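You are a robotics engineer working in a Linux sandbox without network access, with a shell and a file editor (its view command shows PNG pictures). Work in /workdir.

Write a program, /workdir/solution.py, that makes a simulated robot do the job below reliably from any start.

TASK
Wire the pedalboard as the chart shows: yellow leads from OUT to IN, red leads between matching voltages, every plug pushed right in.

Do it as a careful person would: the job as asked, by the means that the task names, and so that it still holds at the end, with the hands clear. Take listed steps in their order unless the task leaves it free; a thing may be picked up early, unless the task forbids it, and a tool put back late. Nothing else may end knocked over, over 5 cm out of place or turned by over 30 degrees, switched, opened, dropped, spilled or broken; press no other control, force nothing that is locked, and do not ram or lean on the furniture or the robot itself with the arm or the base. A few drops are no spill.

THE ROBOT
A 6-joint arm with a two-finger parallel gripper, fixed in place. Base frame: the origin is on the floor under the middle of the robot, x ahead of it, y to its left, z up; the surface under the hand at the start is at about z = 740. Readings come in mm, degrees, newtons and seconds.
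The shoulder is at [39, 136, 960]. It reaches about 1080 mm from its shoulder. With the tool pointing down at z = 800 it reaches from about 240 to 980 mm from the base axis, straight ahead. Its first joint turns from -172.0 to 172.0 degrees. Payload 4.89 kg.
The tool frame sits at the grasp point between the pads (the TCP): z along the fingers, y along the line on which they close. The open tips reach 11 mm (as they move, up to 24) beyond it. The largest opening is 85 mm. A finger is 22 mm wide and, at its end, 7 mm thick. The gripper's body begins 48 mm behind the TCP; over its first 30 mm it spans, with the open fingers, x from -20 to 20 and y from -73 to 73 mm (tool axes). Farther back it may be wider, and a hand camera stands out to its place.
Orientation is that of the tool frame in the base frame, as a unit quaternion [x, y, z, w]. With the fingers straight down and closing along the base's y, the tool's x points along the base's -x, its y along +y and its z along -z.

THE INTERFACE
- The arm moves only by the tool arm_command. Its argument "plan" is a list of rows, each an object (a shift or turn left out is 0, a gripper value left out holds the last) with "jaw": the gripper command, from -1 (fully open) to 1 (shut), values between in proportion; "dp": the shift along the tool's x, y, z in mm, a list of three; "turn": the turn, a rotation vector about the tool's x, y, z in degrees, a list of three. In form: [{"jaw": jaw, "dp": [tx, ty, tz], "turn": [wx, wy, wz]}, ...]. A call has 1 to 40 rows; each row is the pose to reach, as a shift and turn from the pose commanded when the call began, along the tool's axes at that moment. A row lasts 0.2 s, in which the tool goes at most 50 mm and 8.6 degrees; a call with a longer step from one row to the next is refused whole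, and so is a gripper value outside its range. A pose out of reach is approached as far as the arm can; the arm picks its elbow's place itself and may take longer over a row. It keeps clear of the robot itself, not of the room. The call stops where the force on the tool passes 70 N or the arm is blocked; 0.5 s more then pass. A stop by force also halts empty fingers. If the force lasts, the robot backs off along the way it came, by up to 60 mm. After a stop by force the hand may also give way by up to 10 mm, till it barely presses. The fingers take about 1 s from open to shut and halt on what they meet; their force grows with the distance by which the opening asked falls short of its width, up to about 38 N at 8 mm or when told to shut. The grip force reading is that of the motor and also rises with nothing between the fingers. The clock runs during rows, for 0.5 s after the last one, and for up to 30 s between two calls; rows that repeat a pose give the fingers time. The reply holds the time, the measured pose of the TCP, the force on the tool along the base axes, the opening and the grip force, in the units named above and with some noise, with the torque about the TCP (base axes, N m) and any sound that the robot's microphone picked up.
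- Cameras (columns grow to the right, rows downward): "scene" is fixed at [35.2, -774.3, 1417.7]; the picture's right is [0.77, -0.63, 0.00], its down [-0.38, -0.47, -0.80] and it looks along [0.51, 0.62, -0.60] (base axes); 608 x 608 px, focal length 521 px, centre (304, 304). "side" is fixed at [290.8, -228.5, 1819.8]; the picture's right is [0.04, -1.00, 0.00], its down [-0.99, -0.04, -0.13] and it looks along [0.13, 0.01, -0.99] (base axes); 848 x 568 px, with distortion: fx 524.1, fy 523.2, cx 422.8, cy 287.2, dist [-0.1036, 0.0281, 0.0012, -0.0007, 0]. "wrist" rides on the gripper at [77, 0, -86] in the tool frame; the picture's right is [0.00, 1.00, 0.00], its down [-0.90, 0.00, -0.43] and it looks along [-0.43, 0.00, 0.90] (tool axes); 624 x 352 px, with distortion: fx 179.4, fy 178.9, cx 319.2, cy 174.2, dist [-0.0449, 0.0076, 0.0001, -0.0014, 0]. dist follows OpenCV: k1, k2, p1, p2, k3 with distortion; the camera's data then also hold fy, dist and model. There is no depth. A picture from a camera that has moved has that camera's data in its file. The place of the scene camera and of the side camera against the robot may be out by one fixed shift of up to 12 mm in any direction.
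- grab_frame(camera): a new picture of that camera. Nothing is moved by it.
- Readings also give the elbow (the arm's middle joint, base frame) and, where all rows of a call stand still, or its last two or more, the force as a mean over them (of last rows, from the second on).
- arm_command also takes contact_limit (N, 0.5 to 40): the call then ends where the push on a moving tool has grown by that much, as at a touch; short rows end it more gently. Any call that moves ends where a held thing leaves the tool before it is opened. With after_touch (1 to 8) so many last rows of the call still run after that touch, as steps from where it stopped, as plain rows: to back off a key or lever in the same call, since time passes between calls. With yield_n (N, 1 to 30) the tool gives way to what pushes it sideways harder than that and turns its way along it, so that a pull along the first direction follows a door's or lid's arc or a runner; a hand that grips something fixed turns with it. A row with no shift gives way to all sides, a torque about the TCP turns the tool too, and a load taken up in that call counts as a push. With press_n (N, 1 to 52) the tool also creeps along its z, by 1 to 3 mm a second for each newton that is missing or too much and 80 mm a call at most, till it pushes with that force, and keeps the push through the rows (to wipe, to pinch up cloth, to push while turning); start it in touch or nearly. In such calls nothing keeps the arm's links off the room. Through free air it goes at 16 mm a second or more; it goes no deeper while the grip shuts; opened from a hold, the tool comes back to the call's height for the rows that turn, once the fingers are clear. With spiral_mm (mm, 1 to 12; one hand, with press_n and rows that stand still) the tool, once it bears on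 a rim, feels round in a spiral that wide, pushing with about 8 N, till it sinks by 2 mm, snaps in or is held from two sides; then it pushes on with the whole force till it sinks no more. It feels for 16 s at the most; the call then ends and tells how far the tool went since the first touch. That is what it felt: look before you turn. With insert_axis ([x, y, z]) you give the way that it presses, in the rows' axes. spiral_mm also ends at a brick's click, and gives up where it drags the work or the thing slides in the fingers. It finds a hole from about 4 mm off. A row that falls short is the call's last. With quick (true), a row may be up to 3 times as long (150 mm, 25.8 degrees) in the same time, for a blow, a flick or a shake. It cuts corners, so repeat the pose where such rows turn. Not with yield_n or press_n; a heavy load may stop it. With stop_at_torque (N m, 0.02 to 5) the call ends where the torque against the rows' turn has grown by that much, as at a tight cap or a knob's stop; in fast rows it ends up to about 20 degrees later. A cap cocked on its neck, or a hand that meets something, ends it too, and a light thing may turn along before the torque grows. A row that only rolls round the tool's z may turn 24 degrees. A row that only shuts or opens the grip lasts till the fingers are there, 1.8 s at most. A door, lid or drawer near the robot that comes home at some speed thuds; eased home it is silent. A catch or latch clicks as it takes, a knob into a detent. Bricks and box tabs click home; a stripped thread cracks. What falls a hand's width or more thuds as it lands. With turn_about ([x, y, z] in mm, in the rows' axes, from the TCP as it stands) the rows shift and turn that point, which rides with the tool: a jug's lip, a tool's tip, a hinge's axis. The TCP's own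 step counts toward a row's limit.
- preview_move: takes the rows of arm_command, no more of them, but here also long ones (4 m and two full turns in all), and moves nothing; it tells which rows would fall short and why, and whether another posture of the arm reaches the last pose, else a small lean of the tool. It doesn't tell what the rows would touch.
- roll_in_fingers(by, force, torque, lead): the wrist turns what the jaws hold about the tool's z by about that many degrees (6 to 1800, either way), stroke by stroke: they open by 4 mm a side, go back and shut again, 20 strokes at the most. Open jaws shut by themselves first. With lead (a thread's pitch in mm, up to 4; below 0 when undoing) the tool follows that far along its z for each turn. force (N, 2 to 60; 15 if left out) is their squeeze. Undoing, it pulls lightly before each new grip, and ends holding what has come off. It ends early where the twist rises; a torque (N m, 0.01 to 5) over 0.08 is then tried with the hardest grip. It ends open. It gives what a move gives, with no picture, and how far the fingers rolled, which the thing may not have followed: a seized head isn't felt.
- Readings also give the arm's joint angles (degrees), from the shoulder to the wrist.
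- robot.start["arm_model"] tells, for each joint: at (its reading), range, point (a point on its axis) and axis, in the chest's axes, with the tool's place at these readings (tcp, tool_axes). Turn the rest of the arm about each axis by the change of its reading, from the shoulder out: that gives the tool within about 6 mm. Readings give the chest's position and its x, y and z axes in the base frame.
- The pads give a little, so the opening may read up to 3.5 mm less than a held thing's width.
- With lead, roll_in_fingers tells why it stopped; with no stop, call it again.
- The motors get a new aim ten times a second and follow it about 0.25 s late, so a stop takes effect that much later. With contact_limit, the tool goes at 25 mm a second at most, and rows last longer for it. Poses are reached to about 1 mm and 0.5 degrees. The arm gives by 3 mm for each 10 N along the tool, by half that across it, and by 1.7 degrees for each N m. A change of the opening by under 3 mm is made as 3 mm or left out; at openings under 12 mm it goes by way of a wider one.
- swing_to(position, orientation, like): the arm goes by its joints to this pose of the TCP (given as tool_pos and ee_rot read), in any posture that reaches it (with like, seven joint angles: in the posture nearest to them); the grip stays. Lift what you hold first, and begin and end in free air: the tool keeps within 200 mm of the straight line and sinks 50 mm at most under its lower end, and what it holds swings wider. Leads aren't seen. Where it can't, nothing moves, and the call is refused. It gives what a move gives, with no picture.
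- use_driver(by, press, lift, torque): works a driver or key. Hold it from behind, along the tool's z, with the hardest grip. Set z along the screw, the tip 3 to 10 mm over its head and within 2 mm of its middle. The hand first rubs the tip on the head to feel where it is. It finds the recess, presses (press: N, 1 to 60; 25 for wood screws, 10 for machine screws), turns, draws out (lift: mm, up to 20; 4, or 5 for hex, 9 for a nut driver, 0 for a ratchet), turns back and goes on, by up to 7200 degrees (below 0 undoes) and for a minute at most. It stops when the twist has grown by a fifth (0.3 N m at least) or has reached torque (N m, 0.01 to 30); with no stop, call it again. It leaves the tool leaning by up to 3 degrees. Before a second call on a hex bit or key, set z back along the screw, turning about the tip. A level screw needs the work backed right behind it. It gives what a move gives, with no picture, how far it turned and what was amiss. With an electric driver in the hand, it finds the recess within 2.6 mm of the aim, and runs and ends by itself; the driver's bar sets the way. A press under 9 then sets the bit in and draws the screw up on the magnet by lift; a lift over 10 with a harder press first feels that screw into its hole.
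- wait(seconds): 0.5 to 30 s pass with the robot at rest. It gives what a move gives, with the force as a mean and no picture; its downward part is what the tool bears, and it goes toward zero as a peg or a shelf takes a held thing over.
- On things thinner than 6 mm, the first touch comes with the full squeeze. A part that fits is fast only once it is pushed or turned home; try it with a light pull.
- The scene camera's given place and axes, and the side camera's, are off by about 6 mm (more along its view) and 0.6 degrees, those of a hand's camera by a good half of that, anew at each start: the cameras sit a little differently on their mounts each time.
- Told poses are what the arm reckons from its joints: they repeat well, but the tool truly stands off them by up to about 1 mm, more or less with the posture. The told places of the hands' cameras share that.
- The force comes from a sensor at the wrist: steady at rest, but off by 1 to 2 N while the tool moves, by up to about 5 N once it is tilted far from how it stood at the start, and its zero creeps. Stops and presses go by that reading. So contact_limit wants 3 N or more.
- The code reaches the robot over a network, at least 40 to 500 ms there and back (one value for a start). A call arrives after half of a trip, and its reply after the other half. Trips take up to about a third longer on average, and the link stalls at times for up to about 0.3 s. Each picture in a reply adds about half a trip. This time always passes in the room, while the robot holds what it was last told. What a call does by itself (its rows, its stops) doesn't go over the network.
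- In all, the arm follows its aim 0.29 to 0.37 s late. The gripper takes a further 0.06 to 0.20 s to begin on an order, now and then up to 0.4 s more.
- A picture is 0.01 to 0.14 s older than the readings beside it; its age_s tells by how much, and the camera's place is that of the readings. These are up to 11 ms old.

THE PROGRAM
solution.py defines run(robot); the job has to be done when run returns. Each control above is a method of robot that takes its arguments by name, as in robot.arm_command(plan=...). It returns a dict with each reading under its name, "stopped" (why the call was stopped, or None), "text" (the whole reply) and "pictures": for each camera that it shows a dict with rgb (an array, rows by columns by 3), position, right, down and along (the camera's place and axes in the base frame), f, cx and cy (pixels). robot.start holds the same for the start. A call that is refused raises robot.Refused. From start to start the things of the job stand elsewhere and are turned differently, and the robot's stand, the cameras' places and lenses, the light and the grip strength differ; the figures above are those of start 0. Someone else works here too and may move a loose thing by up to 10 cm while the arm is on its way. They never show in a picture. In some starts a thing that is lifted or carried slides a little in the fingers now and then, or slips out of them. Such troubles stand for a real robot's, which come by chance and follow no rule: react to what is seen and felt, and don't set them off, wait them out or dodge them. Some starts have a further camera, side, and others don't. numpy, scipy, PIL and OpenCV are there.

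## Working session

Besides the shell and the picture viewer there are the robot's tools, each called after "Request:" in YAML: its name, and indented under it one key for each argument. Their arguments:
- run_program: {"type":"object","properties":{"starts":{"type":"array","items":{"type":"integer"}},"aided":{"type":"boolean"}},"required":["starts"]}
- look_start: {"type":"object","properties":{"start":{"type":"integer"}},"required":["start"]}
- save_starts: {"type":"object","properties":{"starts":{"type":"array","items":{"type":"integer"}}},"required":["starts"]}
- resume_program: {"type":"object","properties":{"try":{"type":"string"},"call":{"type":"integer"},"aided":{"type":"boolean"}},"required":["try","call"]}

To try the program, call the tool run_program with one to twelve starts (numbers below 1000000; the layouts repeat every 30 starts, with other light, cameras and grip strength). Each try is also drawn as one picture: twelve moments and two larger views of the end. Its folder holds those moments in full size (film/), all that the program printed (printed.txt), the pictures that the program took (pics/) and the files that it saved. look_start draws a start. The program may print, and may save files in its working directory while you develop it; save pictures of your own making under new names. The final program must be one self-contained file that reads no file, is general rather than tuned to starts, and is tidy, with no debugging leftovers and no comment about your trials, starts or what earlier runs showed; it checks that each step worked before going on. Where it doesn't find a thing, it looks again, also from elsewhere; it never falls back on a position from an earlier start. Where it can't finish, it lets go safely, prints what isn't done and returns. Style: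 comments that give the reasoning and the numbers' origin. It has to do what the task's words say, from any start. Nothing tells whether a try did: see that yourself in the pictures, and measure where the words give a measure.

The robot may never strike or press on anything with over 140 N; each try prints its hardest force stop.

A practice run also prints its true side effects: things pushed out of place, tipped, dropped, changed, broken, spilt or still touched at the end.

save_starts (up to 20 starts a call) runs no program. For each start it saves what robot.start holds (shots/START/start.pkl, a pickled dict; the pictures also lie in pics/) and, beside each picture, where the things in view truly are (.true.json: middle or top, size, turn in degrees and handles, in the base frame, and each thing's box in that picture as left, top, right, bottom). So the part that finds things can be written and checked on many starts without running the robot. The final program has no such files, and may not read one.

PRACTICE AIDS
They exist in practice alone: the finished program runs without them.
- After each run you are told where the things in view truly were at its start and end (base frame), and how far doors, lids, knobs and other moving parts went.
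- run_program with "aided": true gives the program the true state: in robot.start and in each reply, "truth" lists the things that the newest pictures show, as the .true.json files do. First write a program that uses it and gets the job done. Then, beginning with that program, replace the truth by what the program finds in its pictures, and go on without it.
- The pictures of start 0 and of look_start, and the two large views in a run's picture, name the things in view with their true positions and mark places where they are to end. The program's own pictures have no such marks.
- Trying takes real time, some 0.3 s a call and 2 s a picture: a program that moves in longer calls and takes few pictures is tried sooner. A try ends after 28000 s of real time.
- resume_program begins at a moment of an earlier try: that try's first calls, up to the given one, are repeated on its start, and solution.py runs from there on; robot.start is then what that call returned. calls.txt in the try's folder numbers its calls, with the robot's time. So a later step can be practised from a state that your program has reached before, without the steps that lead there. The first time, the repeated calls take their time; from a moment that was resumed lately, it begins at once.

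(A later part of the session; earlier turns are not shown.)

View /workdir/v/side0.jpg

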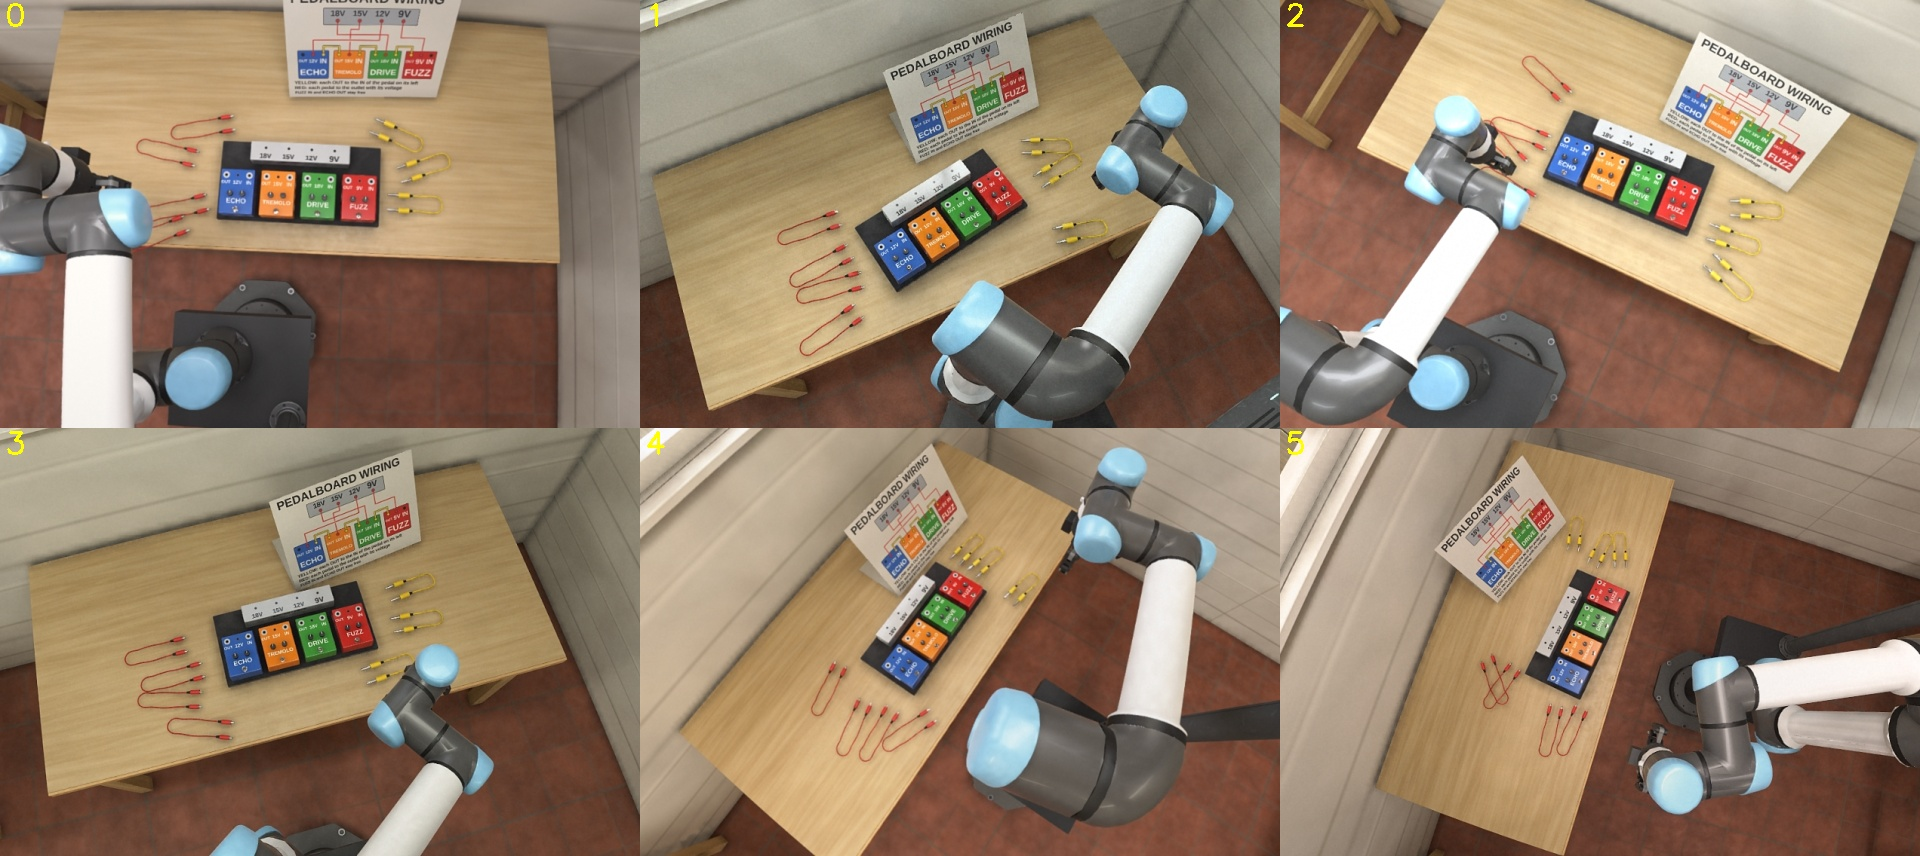

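View /workdir/v/scene0.jpg

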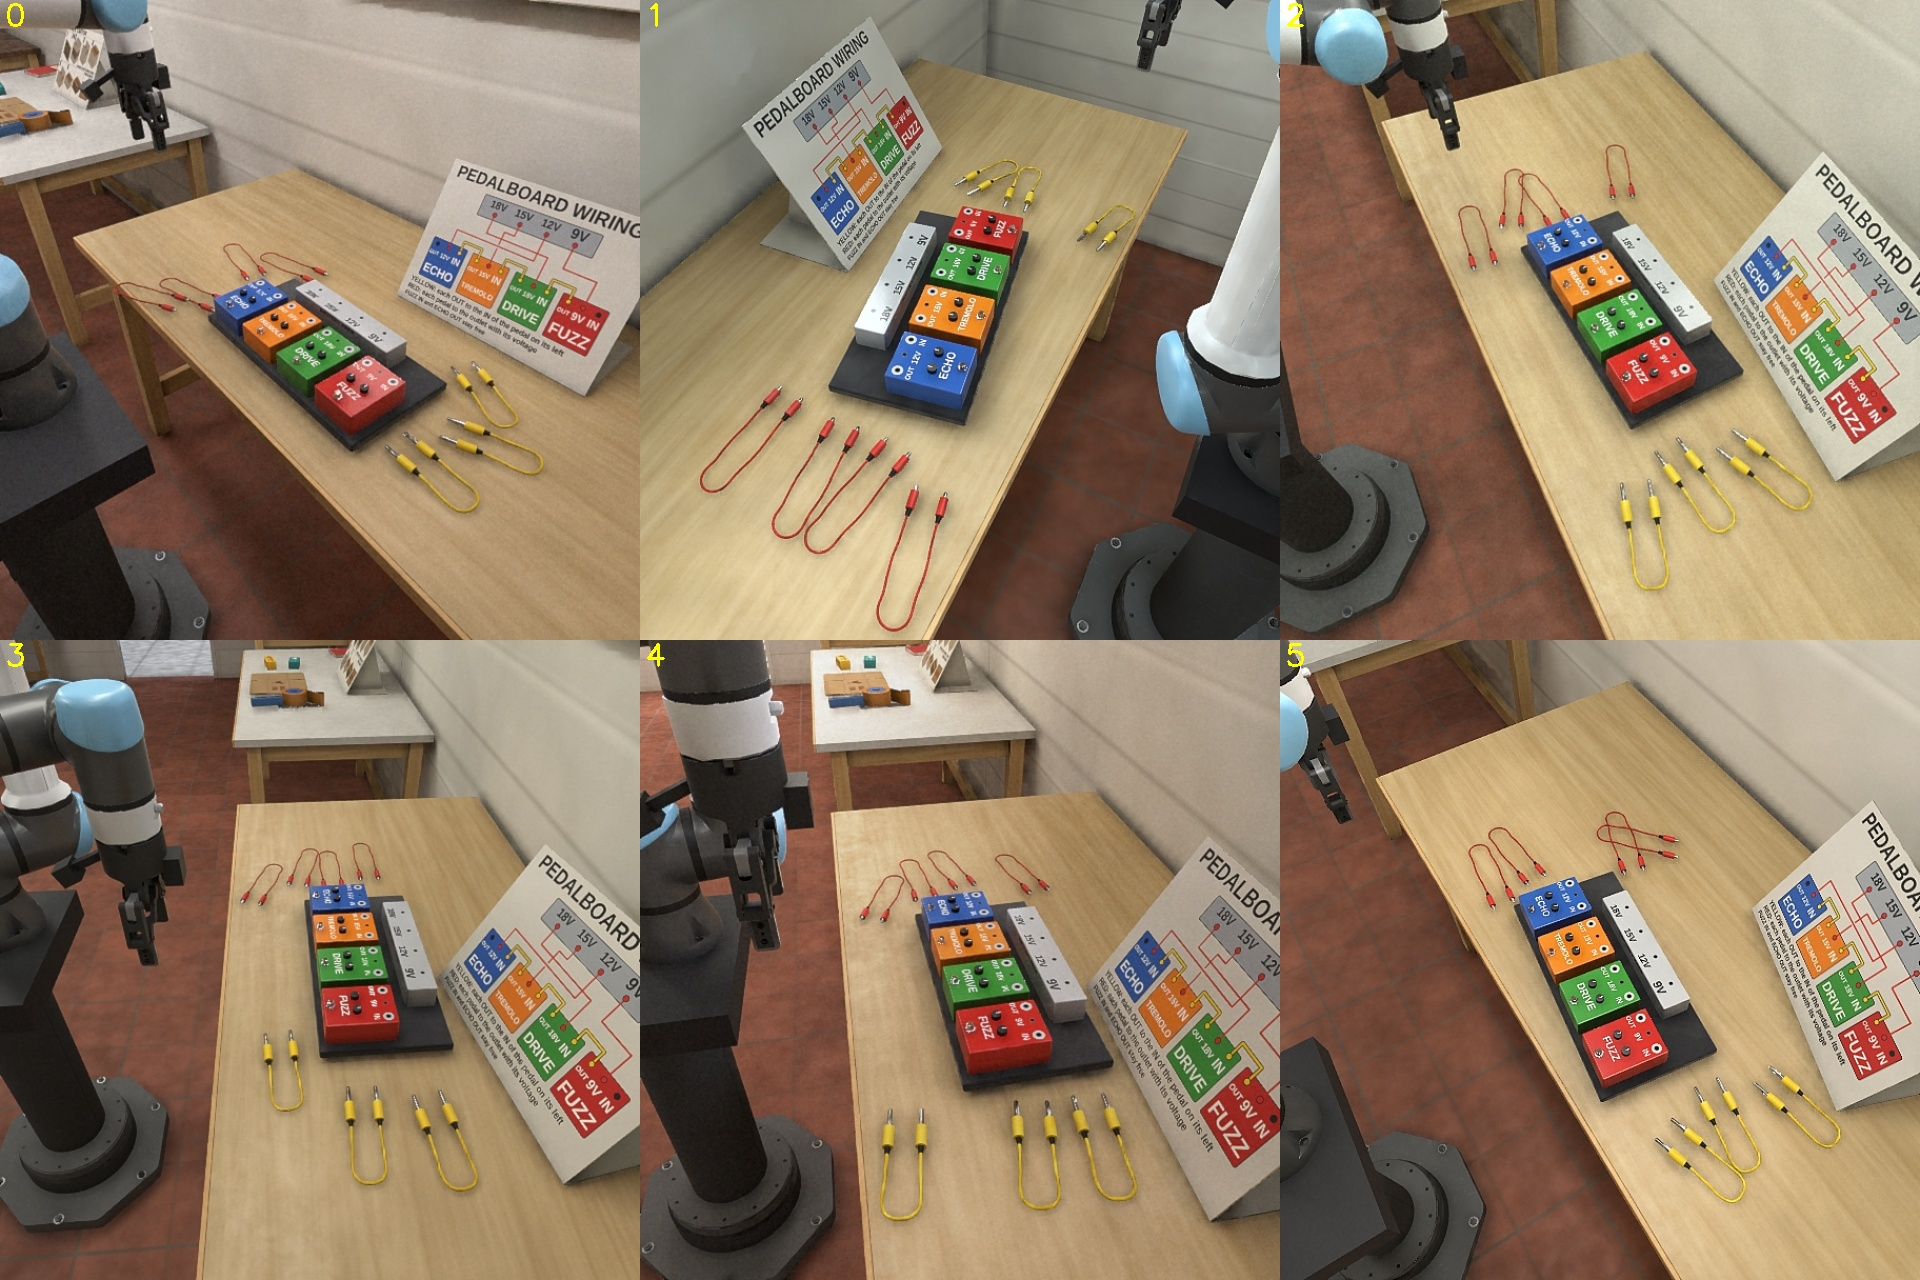

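View /workdir/v/wrist0.jpg

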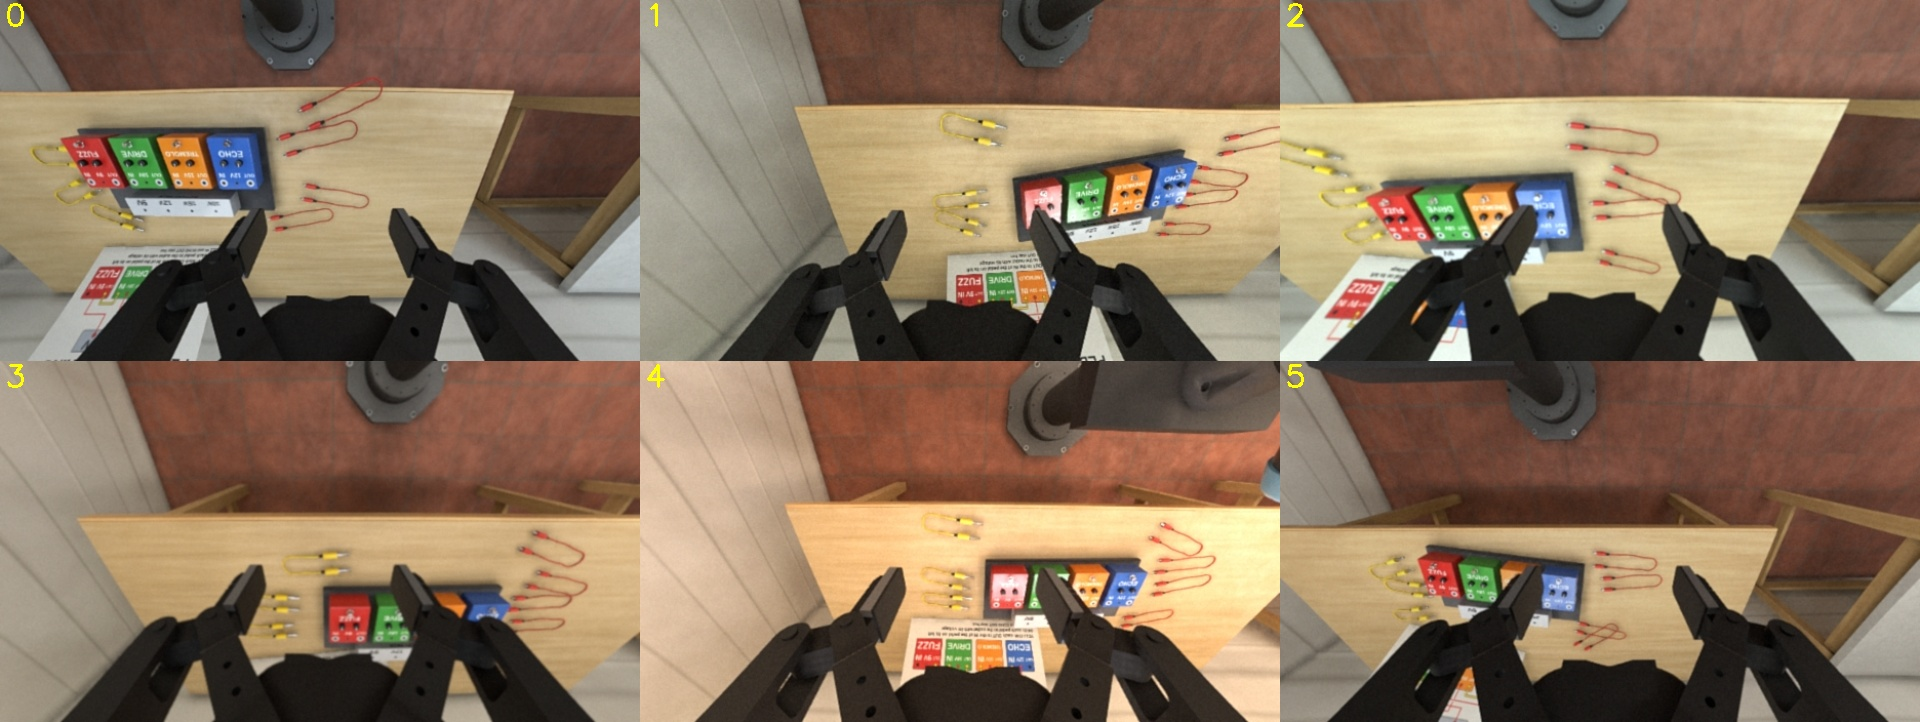

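```bash
cd /workdir; cat > m2.py <<'E'
import pickle, numpy as np, cv2, json
S={i:pickle.load(open(f'shots/{i}/start.pkl','rb')) for i in range(30)}
def proj(p,P):
    d=P-p['position']; z=d@p['along']; x=d@p['right']/z; y=d@p['down']/z
    if 'dist' in p:
        k1,k2,p1,p2,k3=p['dist']; r=x*x+y*y; g=1+k1*r+k2*r*r+k3*r**3
        x,y=x*g+2*p1*x*y+p2*(r+2*x*x), y*g+p1*(r+2*y*y)+2*p2*x*y
    return x*p['f']+p['cx'], y*p.get('fy',p['f'])+p['cy']
ims=[]
for i,s in S.items():
    X,Y=np.meshgrid(np.arange(1000,200,-2.5),np.arange(700,-800,-2.5),indexing='ij')
    P=np.stack([X,Y,0*X+750],-1)
    p=s['pictures']['side']
    u,v=proj(p,P)
    im=cv2.remap(p['rgb'][...,::-1].copy(),u.astype('f4'),v.astype('f4'),cv2.INTER_LINEAR)
    cv2.putText(im,str(i),(5,25),0,1,(0,255,255),2)
    ims.append(im)
for k in range(2):
    cv2.imwrite(f'v/top{k}.jpg',np.vstack([np.hstack(ims[k*15+r*3:k*15+r*3+3]) for r in range(5)]))
E
python3 m2.py
```

```text
(no output)
```

View /workdir/v/top0.jpg

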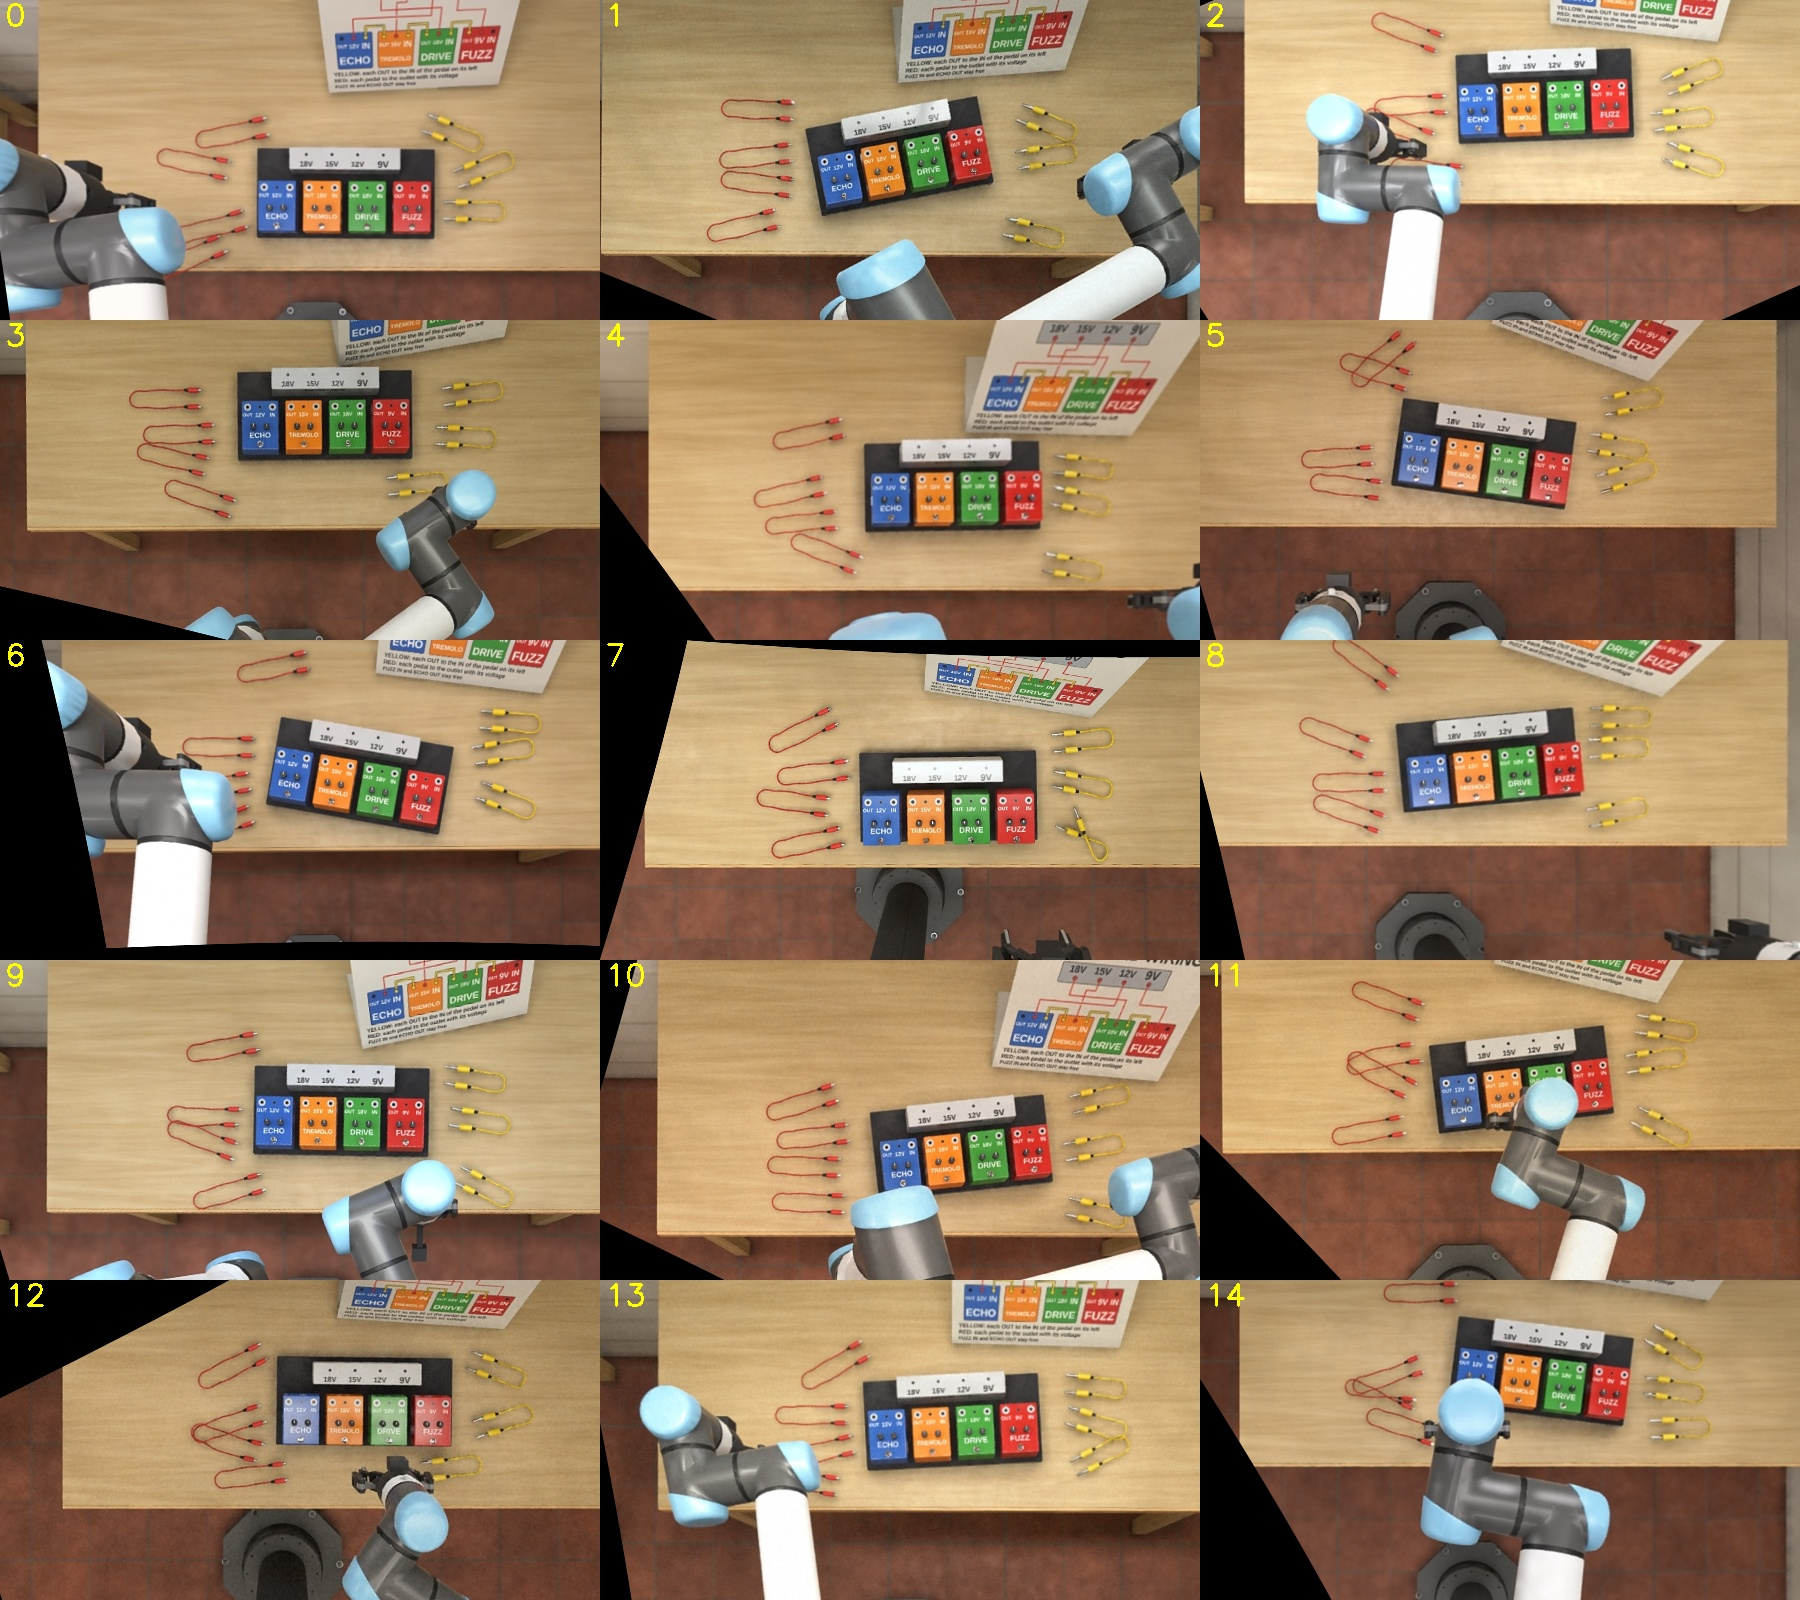

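View /workdir/v/top1.jpg

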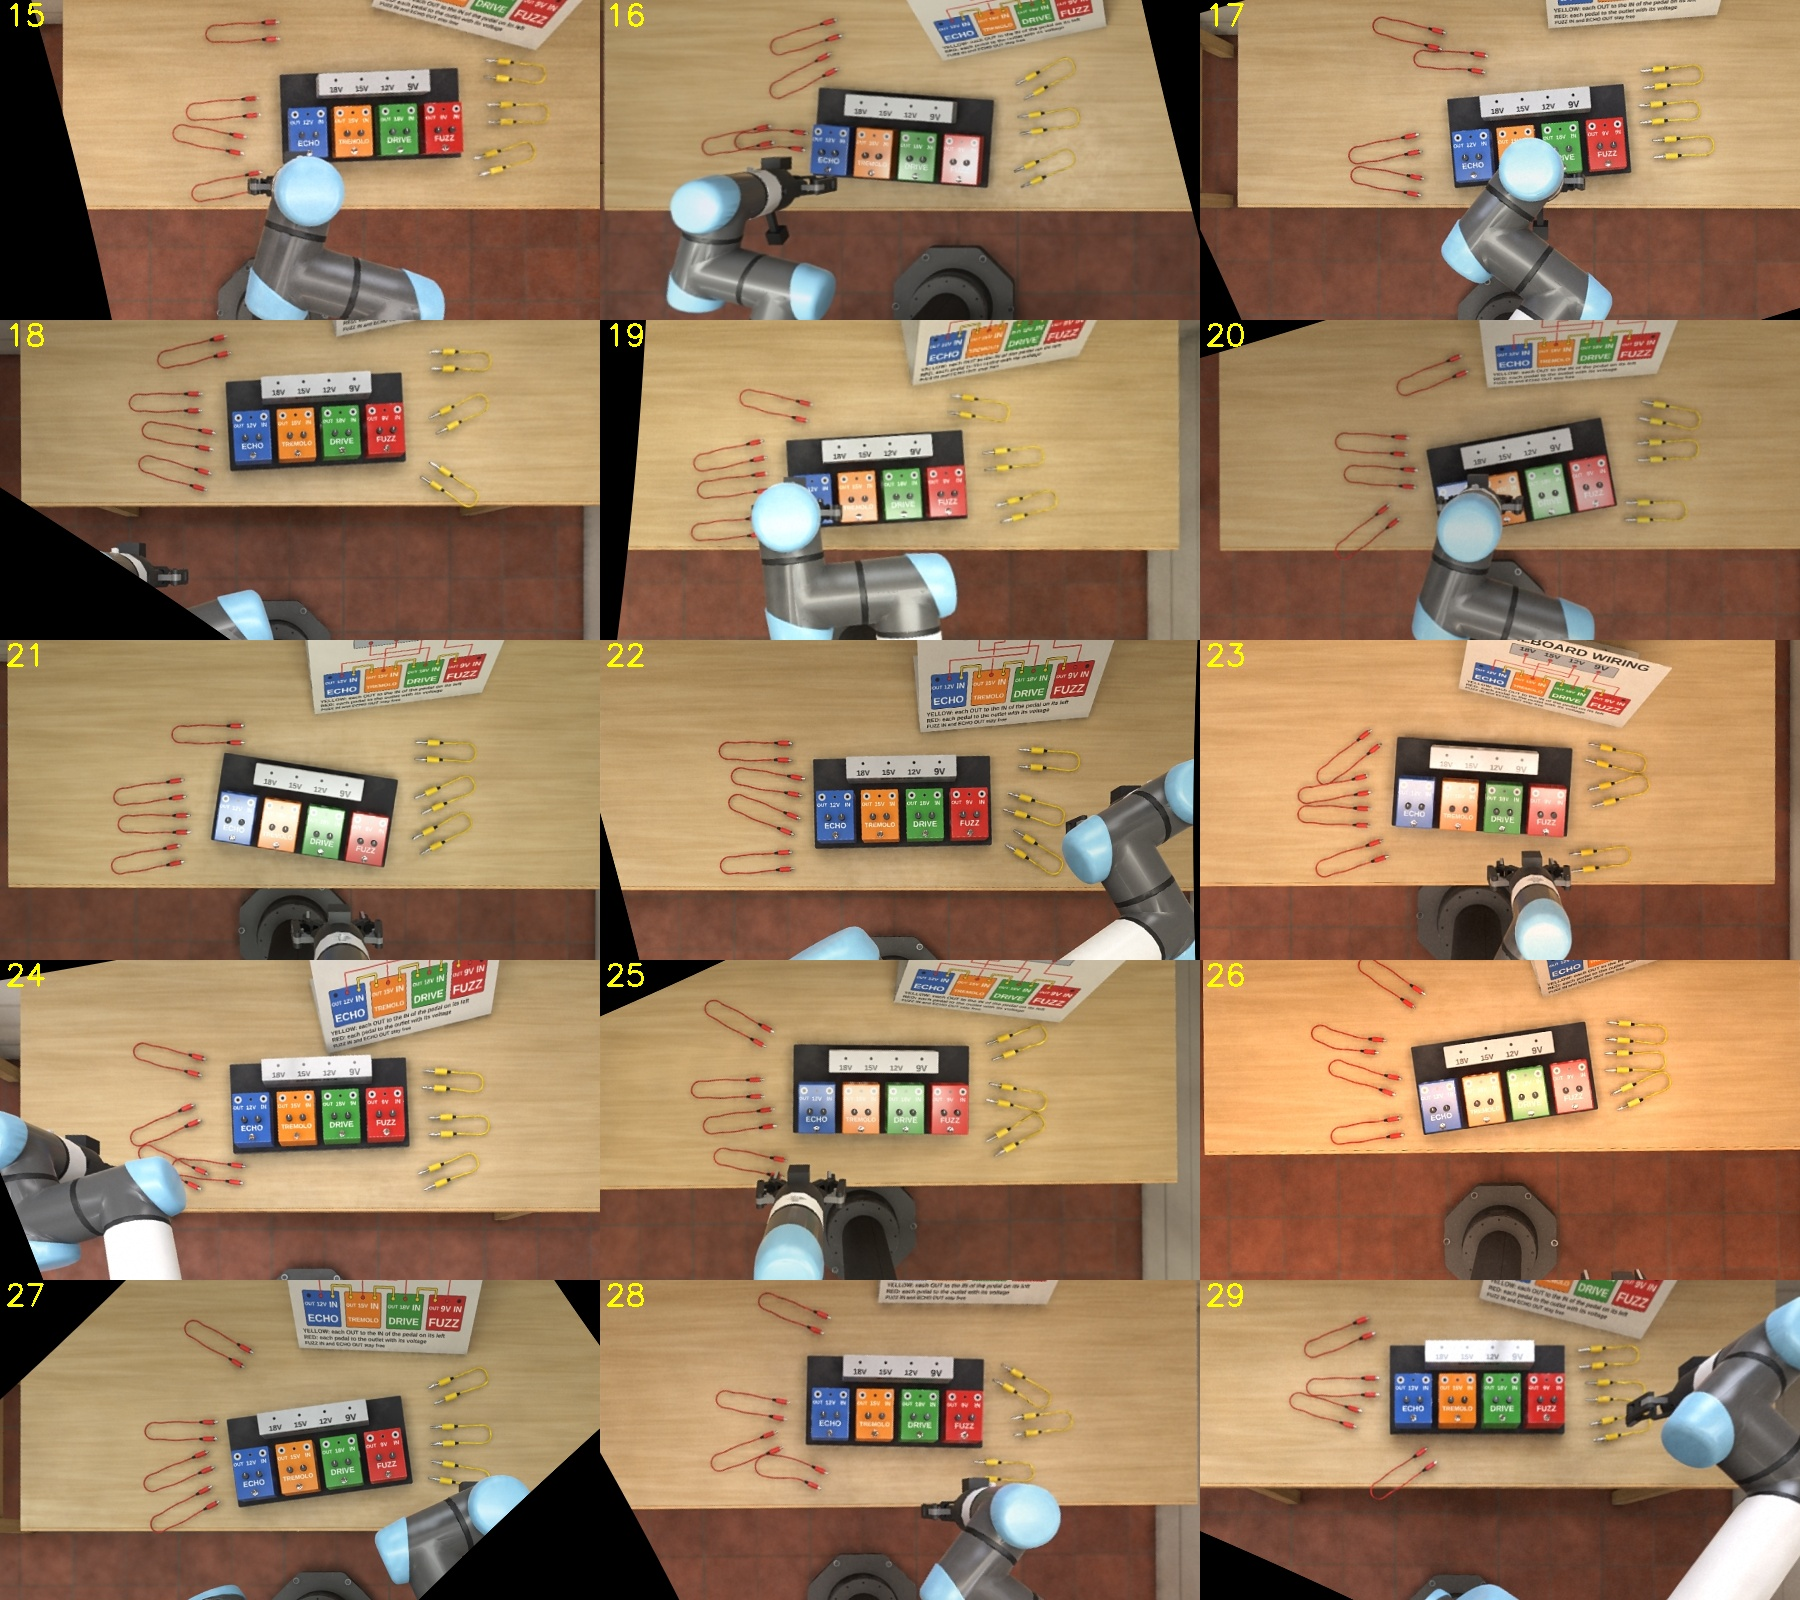

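```bash
cd /workdir; cat > lib0.py <<'E'
import numpy as np, cv2, pickle, json, time
from scipy.spatial.transform import Rotation as Rot

def unit(v):
    v=np.asarray(v,float); return v/np.linalg.norm(v)

def frame(z,x):
    z=unit(z); x=np.asarray(x,float); x=unit(x-(x@z)*z)
    return np.stack([x,np.cross(z,x),z],1)

class Arm:
    def __init__(s,robot):
        s.r=robot; s.last=robot.start
        s.p=np.array(s.last['tool_pos'],float); s.R=Rot.from_quat(s.last['ee_rot']).as_matrix()
        s.n=0
    def sync(s):
        s.p=np.array(s.last['tool_pos'],float); s.R=Rot.from_quat(s.last['ee_rot']).as_matrix()
    def go(s,p=None,R=None,jaw=None,step=40,ang=8,hold=0,**kw):
        p=s.p if p is None else np.array(p,float); R=s.R if R is None else R
        while True:
            d=s.R.T@(p-s.p); w=Rot.from_matrix(s.R.T@R).as_rotvec(degrees=True)
            n=max(1,int(np.ceil(max(np.linalg.norm(d)/step,np.linalg.norm(w)/ang))))
            m=min(n,40-hold)
            rows=[dict(dp=(d*k/n).tolist(),turn=(w*k/n).tolist()) for k in range(1,m+1)]
            rows+=[dict(rows[-1]) for _ in range(hold)]
            if jaw is not None:
                for r in rows: r['jaw']=jaw
            t=time.time()
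            s.last=s.r.arm_command(plan=rows,**kw)
            print('--',round(time.time()-t,1),'s',len(rows),'rows',kw,'|',s.last['text'].replace('\n','; ')[:420])
            if s.last['stopped']:
                s.sync(); return s.last
            s.p=s.p+s.R@(d*m/n); s.R=s.R@Rot.from_rotvec(w*m/n,degrees=True).as_matrix()
            if m==n: return s.last
    def shot(s,cam='wrist',name=None):
        t=time.time()
        r=s.r.grab_frame(camera=cam)
        s.n+=1
        pickle.dump(r,open(f'{name or "shot%03d"%s.n}.pkl','wb'))
        print('shot',cam,name,round(time.time()-t,1))
        return r
E
cat lib0.py > solution.py; cat >> solution.py <<'E'
def run(robot):
    import os
    print(os.getcwd(), robot.start.get('truth'))
    a=Arm(robot)
    R=frame([0,0,-1],[-1,0,0])
    r=a.go([560,-150,1000],R); print(r.keys(), r['pictures'].keys()); print(r['text'])
    r=a.shot(); print(r.keys()); print(r.get('truth'))
    Rd=frame([-0.43,0,-0.9],[-1,0,0])
    for y in (0,-100,-200,-300):
        a.go([520,y,850],Rd); a.shot()
    a.go([560,-150,950],R)
    a.go([470,-445,830],Rd); a.shot()
    a.go([470,-445,790],Rd); a.shot()
    a.go([470,-445,950],Rd)
    a.go([450,110,950],Rd)
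    a.go([450,110,790],Rd); r=a.shot(); print(r.get('truth'))
    a.shot('scene'); a.shot('side')
E
```

```text
(no output)
```

Request:
run_program:
  starts: [0]
  aided: true

```text
start 0: the program ran to its end; ended at 26 s after 21 calls; force stops 0; side effects: none; picture: runs/003_start0/film.png
truly, at the start (base frame, mm): yellow patch lead middle [476.0, -523.0, 744.0]; yellow patch plug middle [455.0, -442.0, 747.0], turned 20.0 degrees; yellow patch plug middle [497.0, -442.0, 747.0], turned 163.0 degrees; yellow patch lead middle [595.0, -546.0, 744.0]; yellow patch plug middle [546.0, -479.0, 747.0], turned 41.0 degrees; yellow patch plug middle [585.0, -463.0, 747.0], turned -176.0 degrees; yellow patch lead middle [654.0, -468.0, 744.0]; yellow patch plug middle [663.0, -386.0, 747.0], turned -1.0 degrees; yellow patch plug middle [702.0, -401.0, 747.0], turned 142.0 degrees; red power lead middle [350.0, 242.0, 742.0]; red power plug middle [368.0, 147.0, 746.0], turned -160.0 degrees; red power plug middle [406.0, 164.0, 746.0], turned -159.0 degrees; red power lead middle [429.0, 192.0, 742.0]; red power plug middle [431.0, 95.0, 746.0], turned 20.0 degrees; red power plug middle [471.0, 107.0, 746.0], turned -169.0 degrees; red power lead middle [601.0, 236.0, 742.0]
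truly, at the end (base frame, mm): yellow patch lead middle [476.0, -523.0, 744.0]; yellow patch plug middle [455.0, -442.0, 747.0], turned 20.0 degrees; yellow patch plug middle [497.0, -442.0, 747.0], turned 163.0 degrees; yellow patch lead middle [595.0, -546.0, 744.0]; yellow patch plug middle [546.0, -479.0, 747.0], turned 41.0 degrees; yellow patch plug middle [585.0, -463.0, 747.0], turned -176.0 degrees; yellow patch lead middle [654.0, -468.0, 744.0]; yellow patch plug middle [663.0, -386.0, 747.0], turned -1.0 degrees; yellow patch plug middle [702.0, -401.0, 747.0], turned 142.0 degrees; red power lead middle [350.0, 242.0, 742.0]; red power plug middle [368.0, 147.0, 746.0], turned -160.0 degrees; red power plug middle [406.0, 164.0, 746.0], turned -159.0 degrees; red power lead middle [429.0, 192.0, 742.0]; red power plug middle [431.0, 95.0, 746.0], turned 20.0 degrees; red power plug middle [471.0, 107.0, 746.0], turned -169.0 degrees; red power lead middle [601.0, 236.0, 742.0]
.0, -554.0, 742.0], [493.0, -553.0, 742.0]], 'top_z': 747.0}, {'name': 'yellow patch plug', 'centre': [455.0, -442.0, 747.0], 'size': [14.0, 14.0, 70.0], 'yaw': 20.0, 'tilt': 90, 'foot_top_z': [740.0, 754.0]}, {'name': 'yellow patch plug', 'centre': [497.0, -442.0, 747.0], 'size': [14.0, 14.0, 70.0], 'yaw': 163.0, 'tilt': 90, 'foot_top_z': [740.0, 754.0]}, {'name': 'yellow patch lead', 'centre': [595.0, -546.0, 744.0], 'corners': [[597.0, -494.0, 747.0], [558.0, -509.0, 747.0], [589.0, -581.0, 742.0], [622.0, -568.0, 742.0]], 'top_z': 747.0}, {'name': 'yellow patch plug', 'centre': [546.0, -479.0, 747.0], 'size': [14.0, 14.0, 70.0], 'yaw': 41.0, 'tilt': 90, 'foot_top_z': [740.0, 754.0]}, {'name': 'yellow patch plug', 'centre': [585.0, -463.0, 747.0], 'size': [14.0, 14.0, 70.0], 'yaw':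 -176.0, 'tilt': 90, 'foot_top_z': [740.0, 754.0]}, {'name': 'yellow patch lead', 'centre': [654.0, -468.0, 744.0], 'corners': [[651.0, -417.0, 747.0], [626.0, -491.0, 742.0], [659.0, -503.0, 742.0], [690.0, -432.0, 747.0]], 'top_z': 747.0}, {'name': 'yellow patch plug', 'centre': [663.0, -386.0, 747.0], 'size': [14.0, 14.0, 70.0], 'yaw': -1.0, 'tilt': 90, 'foot_top_z': [740.0, 754.0]}, {'name': 'yellow patch plug', 'centre': [702.0, -401.0, 747.0], 'size': [14.0, 14.0, 70.0], 'yaw': 142.0, 'tilt': 90, 'foot_top_z': [740.0, 754.0]}, {'name': 'red power lead', 'centre': [350.0, 242.0, 742.0], 'corners': [[337.0, 304.0, 742.0], [312.0, 291.0, 741.0], [360.0, 166.0, 746.0], [398.0, 183.0, 746.0]], 'top_z': 746.0}, {'name': 'red power plug', 'centre': [368.0, 147.0, 746.0], 'size': [12.0, 12.0, 46.0], 'yaw': -160.0, 'tilt': 90, 'foot_top_z': [740.0, 752.0]}, {'name': 'red power plug', 'centre': [406.0, 164.0, 746.0], 'size': [12.0, 12.0, 46.0], 'yaw': -159.0, 'tilt': 90, 'foot_top_z': [740.0, 752.0]}, {'name': 'red power lead', 'centre': [429.0, 192.0, 742.0], 'corners': [[429.0, 254.0, 742.0], [400.0, 250.0, 742.0], [425.0, 115.0, 746.0], [465.0, 127.0, 746.0]], 'top_z': 746.0}, {'name': 'red power plug', 'centre': [431.0, 95.0, 746.0], 'size': [12.0, 12.0, 46.0], 'yaw': 20.0, 'tilt': 90, 'foot_top_z': [740.0, 752.0]}, {'name': 'red power plug', 'centre': [471.0, 107.0, 746.0], 'size': [12.0, 12.0, 46.0], 'yaw': -169.0, 'tilt': 90, 'foot_top_z': [740.0, 752.0]}, {'name': 'red power lead', 'centre': [601.0, 236.0, 742.0], 'corners': [[597.0, 298.0, 742.0], [565.0, 169.0, 746.0], [606.0, 160.0, 746.0], [628.0, 291.0, 742.0]], 'top_z': 746.0}]
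shot scene None 0.6
shot side None 0.8
```

```bash
cd /workdir; ls runs/003_start0 runs/003_start0/*/; cut -c1-420 runs/003_start0/printed.txt | head -40; cat runs/003_start0/calls.txt | cut -c1-200
```

```text
runs/003_start0:
calls.txt
film
film.png
pics
printed.txt
shot001.pkl
shot002.pkl
shot003.pkl
shot004.pkl
shot005.pkl
shot006.pkl
shot007.pkl
shot008.pkl
shot009.pkl
shot010.pkl
solution.py

runs/003_start0/film/:
00_0s.png
01_5s.png
02_5s.png
03_11s.png
04_11s.png
05_16s.png
06_16s.png
07_23s.png
08_23s.png
09_25s.png
10_25s.png
11_26s.png

runs/003_start0/pics/:
000_scene.json
000_scene.png
000_side.json
000_side.png
000_wrist.json
000_wrist.png
002_wrist.json
002_wrist.png
005_wrist.json
005_wrist.png
007_wrist.json
007_wrist.png
009_wrist.json
009_wrist.png
012_wrist.json
012_wrist.png
015_wrist.json
015_wrist.png
018_wrist.json
018_wrist.png
023_wrist.json
023_wrist.png
024_scene.json
024_scene.png
025_side.json
025_side.png
/workdir/runs/003_start0 [{'name': 'yellow patch lead', 'centre': [476.0, -523.0, 744.0], 'corners': [[497.0, -475.0, 747.0], [455.0, -475.0, 747.0], [458.0, -554.0, 742.0], [493.0, -553.0, 742.0]], 'top_z': 747.0}, {'name': 'yellow patch plug', 'centre': [455.0, -442.0, 747.0], 'size': [14.0, 14.0, 70.0], 'yaw': 20.0, 'tilt': 90, 'foot_top_z': [740.0, 754.0]}, {'name': 'yellow patch plug', 'centre': [497.0, -442.0, 
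-- 1.2 s 10 rows {} | time: 2.8; tool_pos: [560.0, -150.9, 999.5]; ee_rot: [0.0, 1.0, 0.002, 0.0]; ft_force: [-0.1, 0.8, 0.0]; torque: [-0.12, 0.0, 0.01]; gripper_width: 85.1; gripper_force: 0.1; joint angles: [-31.7, 5.3, 0.0, 105.8, 111.0, 89.9, -31.7]; elbow: [97.0, -15.0, 1382.9]; joints allow a turn about the tool's z of: [200.0, -140.0]; chest position: [0.1, -0.0, 960.0]; chest axes: [[1.0, -0.0001, 0.0], [0.0
dict_keys(['stopped', 'text', 'time', 'tool_pos', 'ee_rot', 'ft_force', 'torque', 'gripper_width', 'gripper_force', 'joint angles', 'elbow', "joints allow a turn about the tool's z of", 'chest position', 'chest axes', 'truth', 'pictures']) dict_keys([])
time: 2.8
tool_pos: [560.0, -150.9, 999.5]
ee_rot: [0.0, 1.0, 0.002, 0.0]
ft_force: [-0.1, 0.8, 0.0]
torque: [-0.12, 0.0, 0.01]
gripper_width: 85.1
gripper_force: 0.1
joint angles: [-31.7, 5.3, 0.0, 105.8, 111.0, 89.9, -31.7]
elbow: [97.0, -15.0, 1382.9]
joints allow a turn about the tool's z of: [200.0, -140.0]
chest position: [0.1, -0.0, 960.0]
chest axes: [[1.0, -0.0001, 0.0], [0.0001, 1.0, 0.0], [0.0, 0.0, 1.0]]
shot wrist None 0.6
dict_keys(['stopped', 'text', 'taken', 'truth', 'pictures'])
[{'name': 'yellow patch lead', 'centre': [476.0, -523.0, 744.0], 'corners': [[497.0, -475.0, 747.0], [455.0, -475.0, 747.0], [458.0, -554.0, 742.0], [493.0, -553.0, 742.0]], 'top_z': 747.0}, {'name': 'yellow patch plug', 'centre': [455.0, -442.0, 747.0], 'size': [14.0, 14.0, 70.0], 'yaw': 20.0, 'tilt': 90, 'foot_top_z': [740.0, 754.0]}, {'name': 'yellow patch plug', 'centre': [497.0, -442.0, 747.0], 'size': [14.0, 14
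-- 1.0 s 6 rows {} | time: 5.4; tool_pos: [519.8, 0.2, 850.1]; ee_rot: [-0.001, 0.975, -0.002, -0.221]; ft_force: [0.6, 0.2, 1.6]; torque: [-0.05, -0.03, 0.0]; gripper_width: 85.1; gripper_force: 0.0; joint angles: [-13.7, 21.0, 0.0, 107.9, 104.1, 96.0, -12.4]; elbow: [209.9, -29.1, 1356.9]; joints allow a turn about the tool's z of: [180.0, -160.0]; chest position: [0.1, -0.0, 960.0]; chest axes: [[1.0, 0.0001, 0.0]
shot wrist None 0.7
-- 0.9 s 3 rows {} | time: 7.2; tool_pos: [520.4, -100.2, 849.9]; ee_rot: [-0.001, 0.976, 0.001, -0.22]; ft_force: [0.7, 0.5, 1.7]; torque: [-0.1, -0.01, 0.01]; gripper_width: 85.1; gripper_force: 0.0; joint angles: [-23.6, 22.1, 0.0, 106.6, 105.2, 99.9, -21.6]; elbow: [208.9, -58.0, 1354.0]; joints allow a turn about the tool's z of: [190.0, -150.0]; chest position: [0.1, -0.0, 960.0]; chest axes: [[1.0, -0.0001, 0.
shot wrist None 0.6
-- 0.8 s 3 rows {} | time: 9.2; tool_pos: [520.3, -200.4, 850.0]; ee_rot: [-0.001, 0.975, 0.0, -0.221]; ft_force: [0.9, 1.0, 2.2]; torque: [-0.17, -0.01, 0.06]; gripper_width: 85.1; gripper_force: 0.1; joint angles: [-32.5, 25.1, 0.0, 102.5, 105.7, 103.4, -29.9]; elbow: [216.1, -91.0, 1345.0]; joints allow a turn about the tool's z of: [200.0, -140.0]; chest position: [0.1, -0.0, 960.0]; chest axes: [[1.0, -0.0001, 0
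shot wrist None 0.5
-- 0.7 s 3 rows {} | time: 11.0; tool_pos: [520.3, -300.3, 850.6]; ee_rot: [0.0, 0.976, 0.001, -0.22]; ft_force: [1.5, 0.1, 1.4]; torque: [-0.06, 0.11, -0.01]; gripper_width: 85.1; gripper_force: 0.1; joint angles: [-40.1, 29.7, 0.0, 95.5, 105.2, 106.0, -37.3]; elbow: [226.0, -130.2, 1329.1]; joints allow a turn about the tool's z of: [210.0, -130.0]; chest position: [0.1, -0.1, 960.0]; chest axes: [[1.0, -0.0001, 0.
shot wrist None 0.7
-- 1.1 s 5 rows {} | time: 13.2; tool_pos: [560.7, -149.9, 950.2]; ee_rot: [-0.002, 1.0, 0.001, -0.001]; ft_force: [-0.3, 0.0, -0.4]; torque: [0.03, -0.05, -0.01]; gripper_width: 85.1; gripper_force: 0.1; joint angles: [-31.5, 8.3, 0.0, 110.3, 118.6, 90.0, -31.8]; elbow: [116.1, -26.2, 1381.0]; joints allow a turn about the tool's z of: [200.0, -140.0]; chest position: [0.1, 0.1, 960.0]; chest axes: [[1.0, 0.0001, 0.
-- 1.5 s 9 rows {} | time: 15.9; tool_pos: [470.3, -445.0, 830.0]; ee_rot: [0.001, 0.976, 0.0, -0.22]; ft_force: [1.0, 1.1, 1.3]; torque: [-0.19, 0.06, 0.07]; gripper_width: 85.1; gripper_force: 0.1; joint angles: [-52.3, 36.2, 0.0, 89.2, 109.1, 109.8, -49.4]; elbow: [218.9, -193.9, 1303.1]; joints allow a turn about the tool's z of: [220.0, -120.0]; chest position: [0.1, -0.1, 960.0]; chest axes: [[1.0, -0.0001, 0.0
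shot wrist None 0.7
-- 0.6 s 1 rows {} | time: 17.3; tool_pos: [470.7, -445.1, 790.6]; ee_rot: [0.001, 0.976, -0.001, -0.22]; ft_force: [0.6, 0.6, 2.4]; torque: [-0.11, -0.07, 0.03]; gripper_width: 85.1; gripper_force: 0.1; joint angles: [-52.2, 39.4, 0.0, 90.5, 113.7, 109.9, -49.3]; elbow: [231.0, -209.1, 1288.0]; joints allow a turn about the tool's z of: [220.0, -120.0]; chest position: [0.1, -0.0, 960.0]; chest axes: [[1.0, 0.0, 0.0
shot wrist None 0.5
-- 0.8 s 4 rows {} | time: 19.3; tool_pos: [470.7, -444.7, 950.5]; ee_rot: [-0.001, 0.975, 0.0, -0.221]; ft_force: [1.1, 0.8, 1.5]; torque: [-0.13, 0.04, 0.03]; gripper_width: 85.1; gripper_force: 0.0; joint angles: [-52.2, 28.6, 0.0, 81.8, 94.1, 109.9, -49.4]; elbow: [190.0, -155.9, 1333.0]; joints allow a turn about the tool's z of: [220.0, -120.0]; chest position: [0.1, -0.0, 960.0]; chest axes: [[1.0, 0.0, 0.0], 
-- 1.8 s 14 rows {} | time: 23.0; tool_pos: [450.1, 110.8, 950.2]; ee_rot: [0.0, 0.975, -0.002, -0.221]; ft_force: [0.7, 0.6, 1.5]; torque: [-0.09, -0.05, 0.03]; gripper_width: 85.1; gripper_force: 0.0; joint angles: [-2.6, 6.3, 0.0, 109.6, 90.2, 91.4, -2.4]; elbow: [107.1, 5.0, 1382.0]; joints allow a turn about the tool's z of: [170.0, -170.0]; chest position: [0.1, -0.0, 960.0]; chest axes: [[1.0, 0.0001, 0.0], [-
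-- 1.2 s 4 rows {} | time: 24.7; tool_pos: [450.1, 109.9, 789.7]; ee_rot: [0.0, 0.975, 0.0, -0.223]; ft_force: [0.6, 0.5, 1.2]; torque: [-0.1, -0.01, 0.05]; gripper_width: 85.1; gripper_force: 0.0; joint angles: [-2.8, 21.2, 0.0, 120.0, 115.3, 91.3, -2.6]; elbow: [213.9, 0.1, 1355.6]; joints allow a turn about the tool's z of: [170.0, -170.0]; chest position: [0.1, -0.0, 960.0]; chest axes: [[1.0, 0.0, 0.0], [0.0, 1.
shot wrist None 0.8
[{'name': 'yellow patch lead', 'centre': [476.0, -523.0, 744.0], 'corners': [[497.0, -475.0, 747.0], [455.0, -475.0, 747.0], [458.0, -554.0, 742.0], [493.0, -553.0, 742.0]], 'top_z': 747.0}, {'name': 'yellow patch plug', 'centre': [455.0, -442.0, 747.0], 'size': [14.0, 14.0, 70.0], 'yaw': 20.0, 'tilt': 90, 'foot_top_z': [740.0, 754.0]}, {'name': 'yellow patch plug', 'centre': [497.0, -442.0, 747.0], 'size': [14.0, 14
shot scene None 0.6
shot side None 0.8
1 2.8 s arm_command
2 3.0 s grab_frame
3 5.4 s arm_command
4 5.6 s grab_frame
5 7.2 s arm_command
6 7.4 s grab_frame
7 9.2 s arm_command
8 9.4 s grab_frame
9 11.0 s arm_command
10 11.2 s grab_frame
11 13.2 s arm_command
12 15.9 s arm_command
13 16.1 s grab_frame
14 17.3 s arm_command
15 17.5 s grab_frame
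16 19.3 s arm_command
17 23.0 s arm_command
18 24.7 s arm_command
19 24.9 s grab_frame
20 25.3 s grab_frame
21 25.6 s grab_frame
```

```bash
cd /workdir; python3 -c "
import cv2,numpy as np
d='runs/003_start0/pics/'
ims=[cv2.resize(cv2.imread(d+n+'_wrist.png'),None,fx=1.5,fy=1.5,interpolation=cv2.INTER_CUBIC) for n in ['002','007','018','023']]
cv2.imwrite('v/a.jpg',np.vstack([np.hstack(ims[:2]),np.hstack(ims[2:])]),[1,92])
"
```

```text
(no output)
```

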